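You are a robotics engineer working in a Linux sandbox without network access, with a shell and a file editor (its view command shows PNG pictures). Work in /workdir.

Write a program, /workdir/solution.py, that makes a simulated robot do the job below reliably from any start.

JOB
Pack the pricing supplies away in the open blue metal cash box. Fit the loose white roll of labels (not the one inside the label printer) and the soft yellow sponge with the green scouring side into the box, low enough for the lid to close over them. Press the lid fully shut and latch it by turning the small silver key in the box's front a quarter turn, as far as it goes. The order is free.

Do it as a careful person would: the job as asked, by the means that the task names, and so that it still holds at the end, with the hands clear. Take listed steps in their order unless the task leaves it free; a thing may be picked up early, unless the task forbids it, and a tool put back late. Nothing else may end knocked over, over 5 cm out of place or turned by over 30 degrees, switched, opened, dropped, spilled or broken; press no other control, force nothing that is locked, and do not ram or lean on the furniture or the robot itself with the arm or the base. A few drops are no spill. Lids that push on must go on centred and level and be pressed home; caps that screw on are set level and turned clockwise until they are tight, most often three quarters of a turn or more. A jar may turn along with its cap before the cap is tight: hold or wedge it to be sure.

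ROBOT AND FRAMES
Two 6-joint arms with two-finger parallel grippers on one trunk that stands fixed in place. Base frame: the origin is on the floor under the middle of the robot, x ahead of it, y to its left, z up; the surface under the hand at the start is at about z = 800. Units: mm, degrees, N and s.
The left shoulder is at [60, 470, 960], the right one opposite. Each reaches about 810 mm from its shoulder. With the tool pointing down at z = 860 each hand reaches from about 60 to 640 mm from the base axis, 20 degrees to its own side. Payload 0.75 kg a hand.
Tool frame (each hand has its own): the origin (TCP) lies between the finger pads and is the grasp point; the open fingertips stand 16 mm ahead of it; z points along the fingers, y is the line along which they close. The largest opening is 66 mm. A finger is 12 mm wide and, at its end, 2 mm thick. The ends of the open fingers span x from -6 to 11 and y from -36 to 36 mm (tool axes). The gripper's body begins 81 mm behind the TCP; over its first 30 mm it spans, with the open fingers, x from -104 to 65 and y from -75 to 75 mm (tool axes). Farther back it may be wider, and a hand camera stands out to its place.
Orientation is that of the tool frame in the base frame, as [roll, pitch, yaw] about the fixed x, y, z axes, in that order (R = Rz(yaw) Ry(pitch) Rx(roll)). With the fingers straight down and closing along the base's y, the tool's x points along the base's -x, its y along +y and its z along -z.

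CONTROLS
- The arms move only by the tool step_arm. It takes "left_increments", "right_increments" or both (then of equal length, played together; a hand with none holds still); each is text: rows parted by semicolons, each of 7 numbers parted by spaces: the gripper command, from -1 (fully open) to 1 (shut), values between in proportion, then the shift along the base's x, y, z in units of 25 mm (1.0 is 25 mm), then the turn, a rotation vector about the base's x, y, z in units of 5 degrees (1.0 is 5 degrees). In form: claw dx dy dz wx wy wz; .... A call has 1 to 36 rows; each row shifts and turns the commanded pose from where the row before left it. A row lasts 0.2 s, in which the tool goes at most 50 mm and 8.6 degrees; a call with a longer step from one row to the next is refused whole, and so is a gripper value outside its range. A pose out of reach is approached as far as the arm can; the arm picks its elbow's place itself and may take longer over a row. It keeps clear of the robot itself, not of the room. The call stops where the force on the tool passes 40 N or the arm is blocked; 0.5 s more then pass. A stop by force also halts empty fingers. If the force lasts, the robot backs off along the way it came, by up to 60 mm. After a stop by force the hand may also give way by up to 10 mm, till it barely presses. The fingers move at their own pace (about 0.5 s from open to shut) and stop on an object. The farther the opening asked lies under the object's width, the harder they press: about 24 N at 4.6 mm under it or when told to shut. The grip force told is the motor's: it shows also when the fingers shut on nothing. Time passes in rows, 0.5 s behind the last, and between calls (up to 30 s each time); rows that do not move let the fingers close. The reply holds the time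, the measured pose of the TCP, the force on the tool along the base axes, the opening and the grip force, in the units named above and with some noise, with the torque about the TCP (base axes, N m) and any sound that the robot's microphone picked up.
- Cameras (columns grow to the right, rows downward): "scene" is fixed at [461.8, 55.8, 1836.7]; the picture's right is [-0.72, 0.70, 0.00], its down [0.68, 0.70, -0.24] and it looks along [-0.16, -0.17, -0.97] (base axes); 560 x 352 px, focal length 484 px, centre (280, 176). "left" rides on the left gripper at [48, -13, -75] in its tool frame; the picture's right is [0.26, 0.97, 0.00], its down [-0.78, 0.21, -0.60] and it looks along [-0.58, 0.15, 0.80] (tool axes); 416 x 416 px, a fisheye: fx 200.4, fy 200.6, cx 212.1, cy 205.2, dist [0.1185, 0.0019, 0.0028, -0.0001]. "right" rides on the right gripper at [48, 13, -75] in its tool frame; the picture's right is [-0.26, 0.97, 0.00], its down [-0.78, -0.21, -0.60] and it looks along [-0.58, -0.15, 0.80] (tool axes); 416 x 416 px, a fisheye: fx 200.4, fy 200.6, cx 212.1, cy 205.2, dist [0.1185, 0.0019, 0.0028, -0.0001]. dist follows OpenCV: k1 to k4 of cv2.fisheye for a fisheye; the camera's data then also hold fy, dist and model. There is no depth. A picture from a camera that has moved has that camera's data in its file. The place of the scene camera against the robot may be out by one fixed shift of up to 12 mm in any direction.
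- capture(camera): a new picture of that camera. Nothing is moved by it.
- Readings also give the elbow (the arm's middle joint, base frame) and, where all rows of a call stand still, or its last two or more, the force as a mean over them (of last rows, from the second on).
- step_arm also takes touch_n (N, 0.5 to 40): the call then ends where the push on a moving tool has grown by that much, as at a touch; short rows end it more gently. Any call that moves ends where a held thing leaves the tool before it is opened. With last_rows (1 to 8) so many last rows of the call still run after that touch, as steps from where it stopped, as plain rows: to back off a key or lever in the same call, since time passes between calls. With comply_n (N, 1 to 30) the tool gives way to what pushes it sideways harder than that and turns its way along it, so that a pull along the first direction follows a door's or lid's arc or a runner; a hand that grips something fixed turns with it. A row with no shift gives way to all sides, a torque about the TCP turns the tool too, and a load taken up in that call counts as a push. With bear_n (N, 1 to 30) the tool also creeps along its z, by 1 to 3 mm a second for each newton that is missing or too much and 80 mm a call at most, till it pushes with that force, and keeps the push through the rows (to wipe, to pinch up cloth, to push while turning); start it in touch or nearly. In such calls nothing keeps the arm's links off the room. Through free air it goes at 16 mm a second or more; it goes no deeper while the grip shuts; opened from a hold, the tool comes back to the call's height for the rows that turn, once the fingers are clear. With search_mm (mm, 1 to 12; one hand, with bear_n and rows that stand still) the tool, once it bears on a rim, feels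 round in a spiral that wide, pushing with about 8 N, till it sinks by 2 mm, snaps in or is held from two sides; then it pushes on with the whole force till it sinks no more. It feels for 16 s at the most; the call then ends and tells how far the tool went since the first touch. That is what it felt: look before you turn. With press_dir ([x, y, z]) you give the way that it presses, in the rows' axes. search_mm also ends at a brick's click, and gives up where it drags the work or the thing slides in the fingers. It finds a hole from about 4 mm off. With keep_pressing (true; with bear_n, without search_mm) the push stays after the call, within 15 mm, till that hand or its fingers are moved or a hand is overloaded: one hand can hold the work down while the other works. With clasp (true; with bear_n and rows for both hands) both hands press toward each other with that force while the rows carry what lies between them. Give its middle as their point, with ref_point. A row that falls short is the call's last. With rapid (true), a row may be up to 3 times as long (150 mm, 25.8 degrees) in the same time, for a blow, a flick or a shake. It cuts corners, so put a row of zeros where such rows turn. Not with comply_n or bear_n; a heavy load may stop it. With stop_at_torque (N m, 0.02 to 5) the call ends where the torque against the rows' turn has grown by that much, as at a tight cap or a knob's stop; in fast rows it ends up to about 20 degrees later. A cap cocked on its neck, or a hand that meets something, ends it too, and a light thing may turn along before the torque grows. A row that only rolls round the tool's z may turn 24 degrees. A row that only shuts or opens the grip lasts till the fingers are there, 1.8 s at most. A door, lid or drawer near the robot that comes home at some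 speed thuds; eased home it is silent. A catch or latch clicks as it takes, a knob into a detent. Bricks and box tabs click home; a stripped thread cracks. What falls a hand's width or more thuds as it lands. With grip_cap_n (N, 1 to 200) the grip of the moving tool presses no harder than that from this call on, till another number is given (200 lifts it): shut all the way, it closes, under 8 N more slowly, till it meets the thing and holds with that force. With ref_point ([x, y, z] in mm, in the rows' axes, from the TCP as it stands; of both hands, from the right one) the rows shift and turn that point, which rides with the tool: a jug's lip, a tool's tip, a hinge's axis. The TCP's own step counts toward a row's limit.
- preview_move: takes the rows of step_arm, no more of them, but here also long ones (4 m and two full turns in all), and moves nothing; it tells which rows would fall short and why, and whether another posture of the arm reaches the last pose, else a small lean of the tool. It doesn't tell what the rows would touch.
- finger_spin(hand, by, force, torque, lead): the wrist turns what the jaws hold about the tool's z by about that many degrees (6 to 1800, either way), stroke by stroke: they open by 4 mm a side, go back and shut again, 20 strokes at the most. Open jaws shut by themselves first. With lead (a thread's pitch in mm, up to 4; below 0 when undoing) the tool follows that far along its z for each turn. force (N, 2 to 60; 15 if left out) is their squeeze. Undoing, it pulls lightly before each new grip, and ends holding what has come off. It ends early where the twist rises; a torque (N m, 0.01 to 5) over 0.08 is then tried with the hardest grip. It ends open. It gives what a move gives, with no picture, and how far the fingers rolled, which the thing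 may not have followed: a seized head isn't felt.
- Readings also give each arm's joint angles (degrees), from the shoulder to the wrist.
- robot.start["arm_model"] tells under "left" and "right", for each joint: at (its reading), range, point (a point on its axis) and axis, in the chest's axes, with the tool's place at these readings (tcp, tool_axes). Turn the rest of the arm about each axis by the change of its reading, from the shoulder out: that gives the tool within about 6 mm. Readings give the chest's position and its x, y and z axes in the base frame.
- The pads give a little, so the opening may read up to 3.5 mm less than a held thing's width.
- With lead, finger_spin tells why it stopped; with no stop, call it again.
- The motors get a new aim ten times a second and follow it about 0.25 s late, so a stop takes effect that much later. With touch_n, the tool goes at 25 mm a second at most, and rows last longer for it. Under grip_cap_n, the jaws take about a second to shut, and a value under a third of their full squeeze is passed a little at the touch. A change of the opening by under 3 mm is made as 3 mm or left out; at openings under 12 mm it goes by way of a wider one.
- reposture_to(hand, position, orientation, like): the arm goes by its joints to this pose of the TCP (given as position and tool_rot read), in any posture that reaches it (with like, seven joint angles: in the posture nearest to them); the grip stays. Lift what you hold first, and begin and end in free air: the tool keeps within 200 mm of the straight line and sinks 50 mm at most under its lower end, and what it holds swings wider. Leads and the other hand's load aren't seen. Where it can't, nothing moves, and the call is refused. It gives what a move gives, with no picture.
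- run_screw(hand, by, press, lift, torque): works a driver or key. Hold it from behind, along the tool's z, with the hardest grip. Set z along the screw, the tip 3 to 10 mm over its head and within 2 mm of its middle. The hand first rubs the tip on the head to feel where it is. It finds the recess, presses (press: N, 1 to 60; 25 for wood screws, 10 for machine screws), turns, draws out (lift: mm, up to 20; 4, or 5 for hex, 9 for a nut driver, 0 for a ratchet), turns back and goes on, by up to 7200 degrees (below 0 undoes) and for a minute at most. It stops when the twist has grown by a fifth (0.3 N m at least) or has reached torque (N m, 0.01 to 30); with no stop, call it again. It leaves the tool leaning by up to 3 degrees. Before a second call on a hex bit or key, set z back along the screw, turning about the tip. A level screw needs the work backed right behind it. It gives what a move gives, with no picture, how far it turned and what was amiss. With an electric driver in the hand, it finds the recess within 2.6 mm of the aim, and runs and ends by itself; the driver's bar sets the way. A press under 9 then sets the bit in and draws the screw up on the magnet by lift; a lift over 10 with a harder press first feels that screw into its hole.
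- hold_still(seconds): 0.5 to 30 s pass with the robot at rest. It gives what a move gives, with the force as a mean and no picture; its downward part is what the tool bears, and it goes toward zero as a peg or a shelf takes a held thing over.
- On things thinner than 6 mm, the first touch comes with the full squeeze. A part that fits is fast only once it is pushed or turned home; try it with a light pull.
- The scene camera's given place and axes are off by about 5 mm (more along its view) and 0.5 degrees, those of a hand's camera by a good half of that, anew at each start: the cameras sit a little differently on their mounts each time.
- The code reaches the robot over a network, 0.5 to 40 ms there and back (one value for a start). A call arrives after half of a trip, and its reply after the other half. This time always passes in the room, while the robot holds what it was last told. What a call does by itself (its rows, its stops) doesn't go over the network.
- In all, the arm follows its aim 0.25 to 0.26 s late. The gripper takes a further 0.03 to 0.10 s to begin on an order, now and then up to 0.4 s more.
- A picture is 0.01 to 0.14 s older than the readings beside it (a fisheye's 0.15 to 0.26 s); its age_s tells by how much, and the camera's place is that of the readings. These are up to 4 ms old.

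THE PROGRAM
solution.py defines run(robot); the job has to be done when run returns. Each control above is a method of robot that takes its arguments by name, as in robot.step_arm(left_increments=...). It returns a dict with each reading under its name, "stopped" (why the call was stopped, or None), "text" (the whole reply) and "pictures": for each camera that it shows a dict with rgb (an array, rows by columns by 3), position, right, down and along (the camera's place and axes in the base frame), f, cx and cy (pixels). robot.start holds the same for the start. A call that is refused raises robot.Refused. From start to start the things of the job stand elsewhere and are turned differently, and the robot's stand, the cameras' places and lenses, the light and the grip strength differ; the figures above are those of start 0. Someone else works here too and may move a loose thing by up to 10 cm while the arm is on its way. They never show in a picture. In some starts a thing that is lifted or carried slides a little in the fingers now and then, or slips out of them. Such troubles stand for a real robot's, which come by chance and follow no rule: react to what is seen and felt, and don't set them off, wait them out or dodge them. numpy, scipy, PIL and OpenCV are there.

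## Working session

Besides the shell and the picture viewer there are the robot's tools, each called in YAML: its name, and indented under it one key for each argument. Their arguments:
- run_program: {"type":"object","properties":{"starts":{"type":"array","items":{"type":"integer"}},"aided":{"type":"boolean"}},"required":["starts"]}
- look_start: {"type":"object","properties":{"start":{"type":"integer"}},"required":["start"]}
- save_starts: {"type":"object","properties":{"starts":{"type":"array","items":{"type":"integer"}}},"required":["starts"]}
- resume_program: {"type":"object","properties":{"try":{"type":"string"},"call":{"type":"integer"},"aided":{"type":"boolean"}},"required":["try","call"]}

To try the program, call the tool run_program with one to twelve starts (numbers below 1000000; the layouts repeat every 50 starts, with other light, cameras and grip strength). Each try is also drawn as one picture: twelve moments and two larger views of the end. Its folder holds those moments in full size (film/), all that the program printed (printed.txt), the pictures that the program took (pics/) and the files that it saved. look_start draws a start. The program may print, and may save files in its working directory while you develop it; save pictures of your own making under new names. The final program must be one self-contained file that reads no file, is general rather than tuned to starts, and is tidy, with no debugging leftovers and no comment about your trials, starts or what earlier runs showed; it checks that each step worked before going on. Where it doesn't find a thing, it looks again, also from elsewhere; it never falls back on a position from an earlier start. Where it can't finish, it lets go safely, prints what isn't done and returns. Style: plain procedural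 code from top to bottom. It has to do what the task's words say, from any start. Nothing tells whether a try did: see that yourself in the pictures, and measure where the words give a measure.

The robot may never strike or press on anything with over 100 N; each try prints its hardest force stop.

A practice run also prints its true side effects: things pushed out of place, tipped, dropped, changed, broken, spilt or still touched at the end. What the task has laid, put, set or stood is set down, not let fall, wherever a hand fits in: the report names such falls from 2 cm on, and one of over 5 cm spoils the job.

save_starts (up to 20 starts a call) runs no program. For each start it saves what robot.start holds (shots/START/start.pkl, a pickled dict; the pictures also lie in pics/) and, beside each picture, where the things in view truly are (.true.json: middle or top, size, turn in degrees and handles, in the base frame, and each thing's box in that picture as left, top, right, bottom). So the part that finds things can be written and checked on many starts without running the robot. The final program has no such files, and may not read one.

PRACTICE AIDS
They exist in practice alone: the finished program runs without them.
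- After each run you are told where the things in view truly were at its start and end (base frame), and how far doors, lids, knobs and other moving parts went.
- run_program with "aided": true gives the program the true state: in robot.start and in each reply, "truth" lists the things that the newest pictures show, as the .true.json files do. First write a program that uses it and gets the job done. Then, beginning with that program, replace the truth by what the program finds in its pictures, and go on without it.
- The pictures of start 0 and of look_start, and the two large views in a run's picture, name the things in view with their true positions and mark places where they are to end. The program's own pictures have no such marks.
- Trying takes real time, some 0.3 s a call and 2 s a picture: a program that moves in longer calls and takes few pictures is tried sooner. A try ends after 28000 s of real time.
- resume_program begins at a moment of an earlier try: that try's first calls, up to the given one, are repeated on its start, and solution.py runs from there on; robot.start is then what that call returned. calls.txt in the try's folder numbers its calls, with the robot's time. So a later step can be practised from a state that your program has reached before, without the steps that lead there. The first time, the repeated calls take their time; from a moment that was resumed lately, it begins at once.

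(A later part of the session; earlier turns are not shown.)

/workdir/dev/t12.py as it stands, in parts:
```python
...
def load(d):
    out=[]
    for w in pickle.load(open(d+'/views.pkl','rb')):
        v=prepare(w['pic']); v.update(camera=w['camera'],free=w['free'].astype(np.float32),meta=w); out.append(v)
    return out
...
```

```bash
cd /workdir; cat dev/p2_arm.py
```

```text
# ---------------------------------------------------------------- the arms

HANDS = ("left", "right")
JOINTS = [0, 1, 3, 4, 5, 6]
FRICTION = np.array([0.12, 1.0, 0.38, 0.15, 0.12, 0.15])  # degrees by which a joint trails its aim
TOOL_AXES = np.array([[0.0, 0, 1], [0, 1, 0], [-1, 0, 0]])
TIP = np.array([3.0, 0.0, 16.0])  # the middle of the fingers' end, in the tool frame

arms = {}
world = {}


class Trouble(Exception):
    """A step did not work out."""


def set_up(robot):
    """The belief holds, for each arm, 6 joint offsets, 4 sags and 3 camera turns; then the box's pose."""
    world.clear()
    arm_doubt = [1.2, 0.7, 0.7, 2.0, 2.0, 2.2, 0.05, 0.1, 0.4, 0.4, 0.3, 0.3, 0.3]
    world.update(robot=robot, lid=LID_OPEN, things={}, settled=set(), tried=[], scene_shift=np.zeros(3),
                 belief=np.zeros(30), cov=np.diag(np.square(arm_doubt * 2 + [15.0, 15.0, 1.5, 2.0])))
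    for index, hand in enumerate(HANDS):
        model = robot.start["arm_model"][hand]
        shoulder, elbow, wrist = np.array(model["point"])[[1, 3, 5]]
        upper, fore = elbow - shoulder, wrist - elbow
        side = 1 if hand == "right" else -1
        eye = np.array([-0.577, -0.153 * side, 0.8025])
        across = np.array([-0.256 * side, 0.9667, 0.0])
        arms[hand] = dict(
            side=side, part=slice(13 * index, 13 * index + 13), limits=np.array(model["range"])[JOINTS],
            shoulder=shoulder + robot.start["chest position"], upper=np.linalg.norm(upper),
            fore=np.linalg.norm(fore), hand=np.linalg.norm(model["tcp"] - wrist),
            crank=model["at"][3] - np.degrees(np.arccos(unit(upper) @ unit(fore))),
            nominal=frame([48.2, 12.8 * side, -75.5], axes(eye, np.cross(eye, across))), mounts=[],
            aim=read_frame(robot.start, hand), droop=np.zeros(6), way=np.zeros(6), grip=-1.0, load=None)
        arms[hand]["mount"] = arms[hand]["nominal"]
    take_readings(robot.start)


def read_frame(reply, hand):
    return frame(reply[hand + "_position"],
                 Rotation.from_euler("xyz", reply[hand + "_tool_rot"], degrees=True).as_matrix())


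def take_readings(reply):
    for hand, arm in arms.items():
        told = np.array(reply[hand + "_joint angles"])[JOINTS]
        q = inverse(hand, read_frame(reply, hand), told)
        arm["q"] = q if q is not None and np.abs(q - told).max() < 1 else told
        arm["width"] = reply[hand + "_width"]
        arm["force"] = np.array(reply.get(hand + "_mean force", reply[hand + "_force"]))
    return reply


def forward(hand, q):
    """Tool frame, elbow, wrist and the joints' axes at these angles."""
    arm = arms[hand]
    swing = turn(Z * arm["side"] * q[0])
    elbow = arm["shoulder"] + arm["upper"] * (swing @ turn(Y * (q[1] - 90 + arm["crank"])))[:, 0]
    fore = swing @ turn(Y * (q[1] + q[2] - 90))
    wrist = elbow + arm["fore"] * fore[:, 0]
    rolled = fore @ turn(X * arm["side"] * q[3])
    R = rolled @ turn(Y * q[4]) @ turn(X * arm["side"] * q[5]) @ TOOL_AXES
    hinges = np.array([Z * arm["side"], swing[:, 1], swing[:, 1], fore[:, 0] * arm["side"],
                       rolled[:, 1], R[:, 2] * arm["side"]])
    return frame(wrist + arm["hand"] * R[:, 2], R), elbow, wrist, hinges


def inverse(hand, T, like=None):
    arm = arms[hand]
    d = T[:3, 3] - arm["hand"] * T[:3, 2] - arm["shoulder"]
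    a, b, span = arm["upper"], arm["fore"], np.linalg.norm(d)
    if not 20 < span < a + b:
        return None
    bend = np.degrees(np.arccos((span**2 - a**2 - b**2) / (2 * a * b)))
    rise = np.degrees(np.arcsin(d[2] / span) + np.arccos((span**2 + a**2 - b**2) / (2 * a * span)))
    first = [arm["side"] * yaw_of(d), 90 - arm["crank"] - rise, bend + arm["crank"]]
    W = (turn(Z * yaw_of(d)) @ turn(Y * (first[1] + first[2] - 90))).T @ T[:3, :3] @ TOOL_AXES.T
    last = np.degrees([arm["side"] * np.arctan2(W[1, 0], -W[2, 0]), np.arccos(np.clip(W[0, 0], -1, 1)),
                       arm["side"] * np.arctan2(W[0, 1], W[0, 2])])
    options = np.array([first + list(last), first + list(last * [1, -1, 1] + [180, 0, 180])])
    options[:, [3, 5]] = (options[:, [3, 5]] + 180) % 360 - 180
    return options[0 if like is None else np.argmin(np.abs(options - like).sum(1))]


def joint_errors(hand, q, belief):
    """By how much the links lie off the motors' angles: offsets, and sag under the arm's weight."""
    values = belief[arms[hand]["part"]]
    T, elbow, wrist, hinges = forward(hand, q)
    shoulder, palm = arms[hand]["shoulder"], 0.6 * wrist + 0.4 * T[:3, 3]
    moments = np.array([1.3 * (elbow - shoulder) / 2 + (elbow + wrist) / 2 + 1.1 * palm - 2.1 * shoulder,
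                        (wrist - elbow) / 2 + 1.1 * (palm - elbow), 1.1 * (palm - wrist), 1.1 * (palm - wrist)])
    torques = (np.cross(moments, -0.0098 * Z) * hinges[1:5]).sum(1)
    return values[:6] + np.concatenate([[0], values[6:10] * (torques - [6.5, 2.5, 0, 0]), [0]])


def tool(hand, q=None, belief=None):
    """Where the tool truly is."""
    q = arms[hand]["q"] if q is None else q
    return forward(hand, q + joint_errors(hand, q, world["belief"] if belief is None else belief))[0]


def angles_for(hand, T):
    """Motor angles that truly bring the tool to T; None where the arm can't take them well."""
    q = inverse(hand, T)
    if q is None:
        return None
    q = q - joint_errors(hand, q, world["belief"])
    low, high = arms[hand]["limits"].T
    return q if np.all(q > low + 4) and np.all(q < high - 4) and q[2] > 28 and q[4] > 10 else None


def send(hand, aims, rest, **options):
    arm, rows = arms[hand], []
    for aim in aims:
        shift = aim[:3, 3] - arm["aim"][:3, 3]
        twist = turn_of(aim[:3, :3] @ arm["aim"][:3, :3].T)
        parts = int(max(np.linalg.norm(shift) / 48, np.linalg.norm(twist) / 8.2)) + 1
        rows += [[arm["grip"], *(shift / 25 / parts), *(twist / 5 / parts)]] * parts
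        arm["aim"] = aim
    rows += [[arm["grip"], 0, 0, 0, 0, 0, 0]] * rest
    calls = (len(rows) - 1) // 36 + 1
    for chunk in np.array_split(np.array(rows), calls):
        text = "; ".join(" ".join("%.4f" % value for value in row) for row in chunk)
        reply = take_readings(world["robot"].step_arm(**{hand + "_increments": text}, **options))
        if reply["stopped"]:
            break
    if reply["stopped"]:
        arm["aim"], arm["way"] = read_frame(reply, hand), np.zeros(6)
    return reply


def follow(hand, path, free=True, rest=1, again=2, **options):
    """Drives through motor angles, leading each joint by its friction.

    In a stretched arm the friction alone can read as a great force, so there a stop is not taken at once.
    """
    arm, aims = arms[hand], []
    mark = arm["q"].copy()
    for q in path:
        moved = np.abs(q - mark) > 0.12
        arm["way"] = np.where(moved, np.sign(q - mark), arm["way"])
        mark = np.where(moved, q, mark)
        aims.append(forward(hand, q + arm["droop"] + arm["way"] * FRICTION)[0])
    reply = send(hand, aims, rest, **options)
    if again and "force" in (reply["stopped"] or "") and arm["q"][2] < 55:
        reached = np.argmin(np.abs(np.array(path) - arm["q"]).sum(1))
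        return follow(hand, path[min(reached + 1, len(path) - 1):], free, rest, again - 1, **options)
    if free and not reply["stopped"]:
        miss = path[-1] - arm["q"]
        if abs(arm["q"][4]) < 25:  # with a nearly straight wrist only the sum of its two rolls tells
            miss[[3, 5]] = (miss[3] + miss[5]) / 2
        arm["droop"] = np.clip(arm["droop"] + miss, -5, 5)
    return reply


def between(A, B, step):
    """Poses on the straight way from A to B, step mm apart at most."""
    twist = turn_of(B[:3, :3] @ A[:3, :3].T)
    count = int(max(distance(A, B) / step, np.linalg.norm(twist) / min(6, step / 2))) + 1
    return [frame(A[:3, 3] + (B[:3, 3] - A[:3, 3]) * t, turn(twist * t) @ A[:3, :3])
            for t in np.arange(1, count + 1) / count]


def path_through(hand, poses):
    path = [angles_for(hand, T) for T in poses]
    if any(q is None for q in path) or np.abs(np.diff(path, axis=0)).max(initial=0) > 60:
        return None
    return path


def line(hand, goals, step=15.0, **options):
    """Straight moves through the goals."""
    poses = [tool(hand)]
    for goal in goals:
        poses += between(poses[-1], goal, step)
    path = path_through(hand, poses[1:])
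    if path is None:
        raise Trouble("the %s arm can't reach that far" % hand)
    return follow(hand, path, **options)


def settle(hand, goal, within=1.2, tries=4):
    for _ in range(tries):
        if distance(tool(hand), goal) < within:
            break
        line(hand, [goal])


def set_fingers(hand, width, force=200):
    """Opens or shuts to this width; a stop on the way is tried again."""
    arm = arms[hand]
    arm["grip"], aim = 1 - width / 33, arm["aim"]
    for _ in range(3):
        if not send(hand, [] if arm["aim"] is aim else [aim], 3, grip_cap_n=force)["stopped"]:
            break


def shifted(T, shift):
    return frame(T[:3, 3] + shift, T[:3, :3])


def tip_at(point, R):
    return frame(np.asarray(point, float) - R @ TIP, R)


def raise_hand(hand, rise):
    """Goes up, and toward the shoulder too where straight up is out of reach."""
    inward = unit((arms[hand]["shoulder"] - tool(hand)[:3, 3]) * [1, 1, 0])
    for back in (0, 15, 30, 50):
        goal = shifted(tool(hand), rise * Z + back * inward)
        if angles_for(hand, goal) is not None:
            break
    return line(hand, [goal], 10)
```

```bash
cd /workdir; sed -n 66,100p runs/055_start45/trace.txt | cut -c1-260; python - <<'EOF'
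import pickle,numpy as np
L=pickle.load(open('runs/055_start45/log.pkl','rb'))
for i in range(65,82):
    n,k,r=L[i]
    if n!='step_arm': print(i,n); continue
    h='left' if 'left_increments' in k else 'right'
    rows=[list(map(float,x.split())) for x in k[h+'_increments'].split(';')]
    print(i,h,len(rows),'p',r[h+'_position'],'F',r[h+'_force'],'q',r[h+'_joint angles'],'w',r[h+'_width'],(r['stopped'] or '')[:18], [l for l in r['text'].split('\n') if 'sound' in l])
    if r['stopped']: print('     rows mm:',[np.round(np.array(x[1:4])*25,0).tolist() for x in rows][-14:])
EOF
```

```text
#69 > withdraw (right) t=123
  #70 fingers right 0 20 -> 57.1 18.3
#72 < withdraw  = None | R(240,-396,1071) S(535,58,820) B(522,22,828) L105.0 K-0.0
#73 < box_from_above (scene:24) = [519.1  23.4   4.5 801.3] | R(240,-396,1071) S(535,58,820) B(522,22,828) L105.0 K-0.0
#73 > pack (roll) t=132
  #73 > put_down (right) t=132
    #75 < sight_box (right:25) = [518.9 25.6 801.1 y5] | R(533,-37,908) S(535,58,820) B(522,22,828) L105.0 K-0.0
    #76 line right p [520.6 -20.5 921.2] err [ 1.2  0.2 -0. ] rot [ 0.1 -0.3  0. ] q [ 36.  51.  42.  31.  67. -58.] F [-27.8 -20.2  -5.2] w 57.1 g 18.2
    #77 line right p [518.3 -20.3 867.1] err [-1.   0.4  1.8] rot [ 0.4  0.1 -0. ] q [ 36.  53.  49.  33.  59. -62.] F [5.7 3.6 5.5] w 57.1 g 18.0
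    #78 line right p [518.2 -19.4 844.8] err [-1.1  1.3  4.6] rot [0.6 0.1 0.1] q [ 36.  54.  50.  34.  57. -64.] F [-3.1 -2.9  7.5] w 57.1 g 17.6
    #81 < find_thing (roll, right:26) = [520.1 -15.2 802.3 y0] h62 | R(524,-18,835) S(535,58,820) B(522,22,828) L105.0 K-0.0
  #81 < put_down  = None | R(524,-18,835) S(535,58,820) B(522,22,828) L105.0 K-0.0
#81 < pack  = None | R(524,-18,835) S(535,58,820) B(522,22,828) L105.0 K-0.0
#81 > lower_lid () t=148
  #81 < best_lid_way () = (left, (82, 21)) | R(524,-18,835) S(535,58,820) B(522,22,828) L105.0 K-0.0
  #84 < sight_box (left:27) = [518.1 23.0 801.0 y5] | R(524,-18,835) S(535,58,820) B(522,22,828) L105.0 K-0.0
  #87 < sight_box (left:28) = [516.4 24.5 801.1 y5] | R(524,-18,835) S(535,58,820) B(522,22,828) L105.0 K-0.0
  #89 line left p [480.6 132.6 915.8] err [ 3.7 -2.1  3.6] rot [-1.4 -0.6  0.2] q [ 22.  29. 106. 103.  51. -22.] F [ 3.2 -0.8  3.5] w 48.1 g 1.1
  #90 line left p [470.7 132.  890.1] err [ 4.  -1.6  2.5] rot [-1.5 -0.7  0.4] q [ 22.  31. 109. 108.  52. -40.] F [ 4.4 -1.8  4. ] w 48.1 g 1.3
  #91 CALL left  None ['heard: thud', 'stops so far: 3, the hardest at 40 N']
  #91 line left p [466.  156.9 893.7] err [ 5. -2.  6.] rot [-1.7 -0.9 -0.2] q [ 19.  29. 112. 105.  54. -41.] F [13.7 -6.  -8.7] w 47.8 g 0.1
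  #92 line left p [458.4 189.8 905.3] err [ 5.  -2.2  7.7] rot [-2. -1.  0.] q [ 15.  25. 116. 102.  57. -41.] F [12.9 -5.9 -9.5] w 47.8 g 0.0
  #96 < lid_stands_open (left:29) = False | R(524,-18,835) S(535,59,820) B(521,23,828) L-0.0 K-0.0
#96 < lower_lid  = None | R(524,-18,835) S(535,59,820) B(521,23,828) L-0.0 K-0.0
#96 > press_lid () t=189
  #98 < sight_box (left:30) = [517.2 25.0 800.0 y5] | R(524,-18,835) S(535,59,820) B(521,23,828) L-0.0 K-0.0
  #100 < sight_box (left:31) = [518.1 25.1 799.5 y5] | R(524,-18,835) S(535,59,820) B(521,23,828) L-0.0 K-0.0
  #101 fingers left 0 200 -> 0.0 17.7
  #103 line left p [453.3  65.4 899.4] err [ 2.1  0.7 14.7] rot [-0.9 -1.3 -0.1] q [ 50.  39.  64. -13.  66.  58.] F [ 3.5 -6.3 21.1] w 0.0 g 17.6
#104 < press_lid  = None | R(524,-18,835) S(535,59,820) B(521,22,828) L-0.0 K-0.0
#104 > latch () t=200
  #104 > read_key () t=200
    #107 < sight_box (left:32) = [519.7 26.3 799.7 y5] | R(524,-18,835) S(535,59,820) B(521,22,828) L-0.0 K-0.0
    #107 < key_angle (left:32, [519.7 26.3 799.7 y5]) = 0 | R(524,-18,835) S(535,59,820) B(521,22,828) L-0.0 K-0.0
  #107 < read_key  = 0 | R(524,-18,835) S(535,59,820) B(521,22,828) L-0.0 K-0.0
65 right 13 p [463.0, -250.0, 926.5] F [-0.3, -0.8, -11.6] q [40.3, 13.8, 0.0, 104.6, -37.6, 49.6, 86.2] w 57.1  []
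66 right 21 p [517.6, -109.4, 943.4] F [-21.1, -15.6, -5.6] q [37.0, 36.5, 0.0, 59.5, 4.0, 67.3, 2.7] w 57.1  []
67 right 20 p [520.9, -22.8, 945.8] F [-27.5, -18.9, -6.3] q [35.3, 52.7, 0.0, 34.6, 30.8, 74.9, -54.6] w 57.1 stopped in row 19  []
     rows mm: [[0.0, 6.0, 3.0], [0.0, 6.0, 3.0], [-0.0, 6.0, 3.0], [-0.0, 6.0, 3.0], [-0.0, 5.0, 4.0], [-1.0, 5.0, 4.0], [-1.0, 5.0, 4.0], [-1.0, 5.0, 4.0], [-0.0, -0.0, 5.0], [1.0, 1.0, -12.0], [0.0, 0.0, -13.0], [-0.0, -1.0, -13.0], [0.0, 0.0, 0.0], [0.0, 0.0, 0.0]]
68 right 5 p [521.4, -20.8, 952.0] F [-30.0, -20.4, -5.8] q [35.8, 51.2, 0.0, 36.2, 29.7, 72.9, -54.5] w 57.1 stopped in row 3 ( []
     rows mm: [[1.0, 3.0, 34.0], [-0.0, 1.0, -12.0], [-0.0, -1.0, -13.0], [0.0, 0.0, 0.0], [0.0, 0.0, 0.0]]
69 right 4 p [523.4, -21.2, 928.4] F [-7.9, -4.7, -2.3] q [35.7, 51.5, 0.0, 40.2, 30.3, 69.1, -56.6] w 57.1 stopped in row 4 ( []
     rows mm: [[2.0, -0.0, 15.0], [-0.0, -1.0, -13.0], [0.0, 0.0, 0.0], [0.0, 0.0, 0.0]]
70 right 3 p [523.4, -21.3, 928.4] F [-6.8, -4.9, -1.6] q [35.7, 51.5, 0.0, 40.2, 30.3, 69.1, -56.6] w 57.1  []
71 right 3 p [522.6, -21.8, 928.2] F [-21.1, -14.4, -7.0] q [35.7, 51.5, 0.0, 40.2, 30.3, 69.5, -56.6] w 57.1  []
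72 right 29 p [243.1, -393.1, 1082.5] F [10.9, 6.4, 5.9] q [22.6, -31.4, 0.0, 114.7, 0.2, 95.0, 24.8] w 57.1  []
73 capture
74 right 28 p [533.4, -39.1, 924.0] F [-24.6, -18.0, -2.3] q [33.8, 48.8, 0.0, 46.4, 31.4, 65.3, -57.3] w 57.1  []
75 capture
76 right 3 p [525.8, -21.2, 927.1] F [-27.8, -20.2, -5.2] q [35.6, 50.7, 0.0, 42.1, 30.5, 66.9, -57.6] w 57.1  []
77 right 8 p [524.3, -21.1, 872.8] F [5.7, 3.6, 5.5] q [35.7, 52.6, 0.0, 49.1, 33.1, 59.3, -62.5] w 57.1  []
78 right 9 p [524.5, -20.3, 850.5] F [1.5, -0.5, 7.9] q [35.7, 54.3, 0.0, 50.2, 34.2, 57.0, -64.4] w 57.1  []
79 right 3 p [524.4, -20.9, 846.9] F [2.5, 0.7, 4.5] q [35.7, 54.6, 0.0, 50.2, 34.0, 56.9, -64.4] w 66.1  []
80 right 11 p [525.6, -20.2, 937.6] F [-6.2, -4.4, -8.0] q [35.7, 51.4, 0.0, 38.7, 30.0, 69.7, -55.7] w 66.1  []
81 capture
```

```bash
cd /workdir; cat dev/p5_plan.py; sed -n 1,110p dev/p7_pack.py
```

```text
# ---------------------------------------------------------------- keeping clear

def cage(*rings):
    """Points on the edges of a body given by its cross-sections (x from, x to, y from, y to, z)."""
    rings = np.array([[[x0, y0, z], [x1, y0, z], [x1, y1, z], [x0, y1, z]] for x0, x1, y0, y1, z in rings], float)
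    starts = np.vstack([*rings, *rings[:-1]])
    ends = np.vstack([*np.roll(rings, 1, 1), *rings[1:]])
    return np.vstack([np.linspace(a, b, int(np.linalg.norm(b - a) / 9) + 2)[:-1] for a, b in zip(starts, ends)]
                     + [rings[-1]])


FINGER = cage((-2, 8, 0, 2, 16), (-6, 14, 0, 9, -2), (-22, 31, 0, 25, -42), (-18, 28, 0, 25, -76))
BODY = np.vstack([cage((-23, 23, -76, 76, -76), (-23, 23, -76, 76, -97)),
                  cage((30, 66, -23, 23, -72), (30, 66, -23, 23, -90)),
                  cage((-112, -62, -24, 24, -100), (-112, -35, -24, 24, -135)),
                  cage((-35, 30, -25, 25, -90), (-35, 35, -35, 35, -220))])


def hand_points(width):
    finger = FINGER + Y * width / 2
    return np.vstack([finger, finger * [1, -1, 1], BODY])


def block_gap(points, low, high):
    out = np.maximum(np.asarray(low) - points, points - np.asarray(high))
    return (np.linalg.norm(np.maximum(out, 0), axis=1) + np.minimum(out.max(1), 0)).min()


def thing_points(thing):
    """Points on a thing's outside, in its own frame."""
    if thing["shape"] == "round":
        return np.vstack([circle(ROLL_R, z, 20)[0] for z in (0, ROLL_H)])
    x, y = thing["half"]
    return cage((-x, x, -y, y, 0), (-x, x, -y, y, thing["height"]))


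def gap_to_things(points, but=None):
    return min([block_gap(apply(inv(thing["pose"]), points), [*-thing["half"], 0], [*thing["half"], thing["height"]])
                for name, thing in world["things"].items() if name != but] + [100.0])


def gap_to_box(points):
    points = apply(inv(box_frame()), points)
    out = np.abs(points[:, :2]) - [BOX_X, BOX_Y]
    beside = np.linalg.norm(np.maximum(out, 0), axis=1) - np.minimum(out.max(1) + 2, 0)
    walls = np.hypot(beside, np.maximum(points[:, 2] - BOX_H, 0)).min()
    lid = block_gap(apply(inv(lid_frame(world["lid"])), points), [-2 * BOX_X - 8, -BOX_Y, 0], [0, BOX_Y, LID_H])
    return min(walls, lid, block_gap(points, KEY - 13, KEY + [23, 13, 13]))


def room(T, width, but=None):
    """The gripper's least distance from the box, the things and, but for its fingers, the table."""
    points = apply(T, hand_points(width))
    return min(gap_to_box(points), gap_to_things(points, but), apply(T, BODY)[:, 2].min() - box_frame()[2, 3])


def clutter_under(T):
    """How much of the gripper would stand before other coloured things in the scene's picture."""
    view = world["scene"]
    points = apply(T, hand_points(66))
    return sample(view["clutter"], project(view, apply(inv(view["camera"]), points))[None]).mean()


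def strain(hand, poses):
    """Grows as the arm nears its limits at one of these poses; infinite where it can't reach."""
    path = [angles_for(hand, T) for T in poses]
    if any(q is None for q in path) or np.abs(np.diff(path, axis=0)).max(initial=0) > 120:
        return np.inf
    return max(np.maximum([52 - q[2], 44 - q[2], 30 - q[4], q[4] - 108, abs(q[3]) - 120, abs(q[5]) - 120], 0)
               @ [0.4, 1.5, 0.5, 0.3, 0.2, 0.2] for q in path)


def rest_pose(hand):
    return frame([240, -400 * arms[hand]["side"], 1060], axes(-Z, Y))


def travel(hand, goal):
    """Goes through free air by the simplest route that keeps clear of the box and high over the table."""
    arm, start = arms[hand], tool(hand)
    points, step = hand_points(arm["width"]), 20.0 if arm["load"] else 35.0

    def gaps(T):
        placed = apply(T, points)
        load = gap_to_box(apply(T, arm["load"]["points"])) + 9 if arm["load"] else 100
        return np.array([gap_to_box(placed), placed[:, 2].min() - TABLE - 62, load])

    ends = [(T, gaps(T) - 4) for T in (start, goal)]

    def spare(T):
        needed = np.min([gap + 0.15 * distance(T, end) for end, gap in ends] + [[25] * 3], 0)
        return (gaps(T) - needed).min()

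    middle, best = frame([270, -220 * arm["side"], 1040], axes(-Z, Y)), (-np.inf, None)
    leave = [[]] + [[shifted(start, way)] for way in (50 * Z, -70 * start[:3, 2], [-50, 0, 100])]
    arrive = [[]] + [[shifted(goal, way)] for way in (50 * Z, -70 * goal[:3, 2], [-50, 0, 100])]
    for stops in sorted((a + via + b for via in ([], [middle]) for a in leave for b in arrive), key=len):
        postures = [arm["q"]] + [angles_for(hand, T) for T in stops + [goal]]
        if any(q is None for q in postures):
            continue
        path = []
        for a, b in zip(postures, postures[1:]):
            length = np.linalg.norm(np.diff([tool(hand, q)[:3, 3] for q in np.linspace(a, b, 5)], axis=0), axis=1).sum()
            path += list(np.linspace(a, b, int(max(length, 5 * np.abs(b - a).max()) / step) + 2)[1:])
        least = min(spare(tool(hand, q)) for q in path)
        if least > best[0]:
            best = (least, path)
        if least >= 0:
            break
    if best[0] < -10:
        raise Trouble("the %s arm finds no free way" % hand)
    reply = follow(hand, best[1], rest=2)
    if reply["stopped"]:
        raise Trouble("the %s arm was stopped: %s" % (hand, reply["stopped"]))


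def parked(hand):
    return distance(tool(hand), rest_pose(hand)) < 40


def park(hand):
    if not parked(hand):
        travel(hand, rest_pose(hand))


# ---------------------------------------------------------------- planning a carry

def grips_for(thing):
    """Ways to hold the thing, each as a cost and the tool in the thing's frame.

    A sponge that lies flat is as wide as the fingers open, so it is taken across a corner.
    """
    for tilt in (0, 12, 24, 34, 44):
        for side in (1, -1):
            if thing["shape"] == "flat":
                back = unit([-1, side, 0])
                point, cost = [-48, 33 * side, 0] - 17 * back, 0.4 * tilt + 1.5 * max(0, tilt - 24)
                across = np.cross(back, Z)
            else:
                back, point, cost, across = -X, np.zeros(3), 0.4 * tilt + 6 * (side < 0), Y * side
            slope = np.tan(np.radians(tilt))
            yield cost, tip_at(point + thing["tip"] * Z - 12 * slope * back, axes(-Z - slope * back, across))


def hover(thing, grip, above):
    """The gripping pose raised till the fingertips are this far above the thing."""
    return shifted(grip, Z * (thing["height"] - thing["tip"] + above))


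def inside_box(thing, pose):
    """By how much a thing at this pose (in the box frame) keeps off the walls and the lock."""
    points = apply(pose, thing_points(thing))
    lock = block_gap(points * [1, 1, 0], [-BOX_X, -22, 0], [-BOX_X + 26, 22, 0])
    return min((np.array([BOX_X, BOX_Y]) - 2 - np.abs(points[:, :2])).min(), lock)


def tightness(gap):
    return 0.25 * max(0, 23 - gap) ** 2


def best_pick(hand, name, grip):
    """The cost and the thing's frame for the best way to take it with this grip; a way not yet tried is preferred."""
    thing, options = world["things"][name], []
    outward = yaw_of(thing["pose"][:3, 3] - arms[hand]["shoulder"])
    is_round = thing["shape"] == "round"
    for yaw in range(0, 360, 20 if is_round else 180):
        pose = thing["pose"] @ flat(0, 0, yaw, 0)
        T = pose @ grip
        cost = strain(hand, [T, hover(thing, T, 70), shifted(T, CARRY[name] * Z)])
        if np.isfinite(cost):
            cost += 0.5 * tightness(min(room(T, 66, name), room(hover(thing, T, 10), 66, name)))
            cost += 80 * clutter_under(T) + 3 * abs(np.sin(np.radians(yaw_of(pose[:3, 0]) - outward))) * is_round
            cost += 0.03 * angle_between(T, rest_pose(hand))
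            cost += 20 * sum(angle_between(T, old) < 20 and distance(T, old) < 40 for old in world["tried"])
            options.append((cost, yaw, pose))
    return min(options)[::2] if options else (np.inf, None)


def spots_in_box(name):
    """Places for the thing in either half of the box, in the box frame, each with a cost."""
    thing, box = world["things"][name], box_frame()
    for x, aside, side in np.mgrid[-32:25:14, 24:85:12, -1:2:2].reshape(3, -1).T:
        for yaw in range(-180, 180, 15):
            spot = flat(x, aside * side, yaw, FLOOR)
            margin = min(inside_box(thing, spot), gap_to_things(apply(box @ spot, thing_points(thing)), name))
            if margin > 10:
                yield spot, max(0, 22 - margin) + 0.1 * max(0, 60 - aside)


def spots_on_table(name):
    """Free places before the box, best where both hands reach. A sponge on edge is leant there to lie down flat."""
    thing, box = world["things"][name], box_frame()
    foot, on_edge = frame([0, -thing["half"][1], 0]), thing["shape"] == "on edge"
    leant, lying = (foot @ frame(R=turn(X * angle * on_edge)) @ inv(foot) for angle in (40, 90))
    for x, y, yaw in np.mgrid[-250:-169:20, -180:181:30, -180:180:20].reshape(3, -1).T:
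        pose = flat(box[0, 3] + x, y, yaw, box[2, 3])
        points = apply(pose @ lying, thing_points(thing))
        if points[:, 0].min() > 230 and min(gap_to_box(points) - 35, gap_to_things(points, name)) > 30:
            yield inv(box) @ pose @ leant, 0.05 * abs(y - box[1, 3]) + 0.5 * max(0, abs(y) - 60)


def best_place(hand, name, grip, spots):
    """The cost and the spot for the best way to set the thing down with this grip."""
    options = []
    for spot, cost in spots:
        T = box_frame() @ spot @ grip
        if inverse(hand, shifted(T, CARRY[name] * Z)) is not None:
            cost += strain(hand, [T, shifted(T, CARRY[name] * Z)])
            if np.isfinite(cost):
                cost += tightness(min(room(T, 66, name), room(shifted(T, CARRY[name] * Z), 66, name)))
                options.append((cost, len(options), spot))
    return min(options)[::2] if options else (np.inf, None)


def best_carry(name, spots):
    """The cost, the hand and the grip with which the thing is best brought to one of the spots."""
    best = (np.inf, None, None)
    for grip_cost, grip in grips_for(world["things"][name]):
        for hand in HANDS:
            cost = grip_cost + best_pick(hand, name, grip)[0]
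            if cost < best[0]:
                cost += best_place(hand, name, grip, spots)[0]
            if cost < best[0]:
                best = (cost, hand, grip)
    return best


# ---------------------------------------------------------------- packing

def plan_carry(name):
    """The hand, the grip and the kind of spot; where no one hand does it well, by way of the table's middle."""
    thing = world["things"][name]
    spots = spots_on_table if thing["shape"] == "on edge" else spots_in_box
    cost, hand, grip = best_carry(name, list(spots(name)))
    if cost > 50 and spots is spots_in_box:
        outside = list(spots_on_table(name))
        first, helper, first_grip = best_carry(name, outside)
        if first < cost - 30:
            world["things"][name] = dict(thing, pose=box_frame() @ best_place(helper, name, first_grip, outside)[1])
            second = best_carry(name, list(spots_in_box(name)))[0]
            world["things"][name] = thing
            if first + second < cost - 20 or hand is None:
                return helper, first_grip, spots_on_table
    if hand is None:
        raise Trouble("no hand can take the %s where it is" % name)
    return hand, grip, spots


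def match_turn(seen, pose):
    """The thing's newly seen frame, turned by its symmetry to lie nearest to the former one."""
    change = yaw_of(pose[:3, 0]) - yaw_of(seen["pose"][:3, 0])
    return seen["pose"] @ flat(0, 0, change if seen["shape"] == "round" else 180 * round(change / 180), 0)


def home_in(hand, name, grip):
    """Brings the open fingers over the thing by the hand's camera, and gives the thing's frame."""
    thing, pose = world["things"][name], best_pick(hand, name, grip)[1]
    lowest = thing["height"] * thing["seen close"]  # a leaning sponge looks flat from some sides
    world["tried"].append(pose @ grip)
    travel(hand, hover(thing, pose @ grip, 70))
    for above, within in ((70, 40), (30, 10), (10, 7)):
        settle(hand, hover(thing, pose @ grip, above), 1.5, 2)
        world["things"][name]["seen close"] = False
        seen = find_thing(name, look(hand), around(pose[:3, 3], 90), lowest)
        if seen is None or seen["height"] != thing["height"]:
            raise Trouble("the %s is not as it was" % name)
        former, pose = pose, match_turn(seen, pose)
        if distance(pose @ grip, former @ grip) > within or pose[:3, 0] @ former[:3, 0] < 0.9:
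            raise Trouble("the %s is not where it was" % name)
    settle(hand, hover(thing, pose @ grip, 6), 1.0)
    return pose


def holds(hand):
    arm = arms[hand]
    if arm["load"] and arm["width"] < 4:
        arm["load"] = None
    return arm["load"] is not None


def pick_up(name):
    hand, grip, spots = plan_carry(name)
    take_turn(hand)
    goal = home_in(hand, name, grip) @ grip
    thing = world["things"][name]
    thing["seen close"] = False
    line(hand, [goal], 4, free=False, rest=2)
    if tool(hand)[2, 3] - goal[2, 3] > 13:
        raise Trouble("the fingers did not go down beside the %s" % name)
    settle(hand, goal, 4, 1)
    held = inv(thing["pose"]) @ tool(hand)
    arms[hand]["load"] = dict(name=name, held=held, spots=spots, taken=tool(hand), hindered=False,
                              points=apply(inv(held), thing_points(thing)))
    set_fingers(hand, 0, SQUEEZE[name])
    if not holds(hand):
        raise Trouble("the fingers shut beside the %s" % name)
    stopped = line(hand, [shifted(goal, CARRY[name] * Z)], 8)["stopped"]
    if not stopped:
        settle(hand, shifted(goal, CARRY[name] * Z), 4, 1)
    if not holds(hand) or stopped:
        raise Trouble("the %s did not come up" % name)


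def let_go(hand):
    name = arms[hand]["load"]["name"]
    arms[hand]["load"] = None
    set_fingers(hand, 66)
    raise_hand(hand, CARRY[name] + 5)


def put_down(hand):
    """Sets the load down. If it twice comes to rest too high, it has slid in the fingers and is let go there."""
    load = arms[hand]["load"]
    name, held = load["name"], load["held"]
    spot = best_place(hand, name, held, list(load["spots"](name)))[1]
    if spot is None:
        put_back(hand)
        raise Trouble("the %s hand reaches no place for the %s" % (hand, name))
    travel(hand, shifted(box_frame() @ spot @ held, CARRY[name] * Z))
    goal = box_for(hand) @ spot @ held
    settle(hand, shifted(goal, (CARRY[name] - 10) * Z), 2, 2)
    stopped = line(hand, [shifted(goal, 22 * Z)], 8)["stopped"] \
        or line(hand, [shifted(goal, -3 * Z)], 4, free=False, rest=2)["stopped"]
    if not holds(hand):
        raise Trouble("the %s has slipped out" % name)
    if (stopped or tool(hand)[2, 3] - goal[2, 3] > 16) and not load["hindered"]:
        load["hindered"] = True
        raise Trouble("the %s did not go down to its place" % name)
    let_go(hand)
    if load["spots"] is spots_in_box:
        world["settled"].add(name)
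    del world["things"][name]
    find_thing(name, look(hand), around((goal @ inv(held))[:3, 3], 90))
```

```bash
cd /workdir; cmp solution.py dev/old/v50/lib.py && cmp solution.py runs/054_start40/solution.py && echo final-file-restored
```

```text
final-file-restored
```

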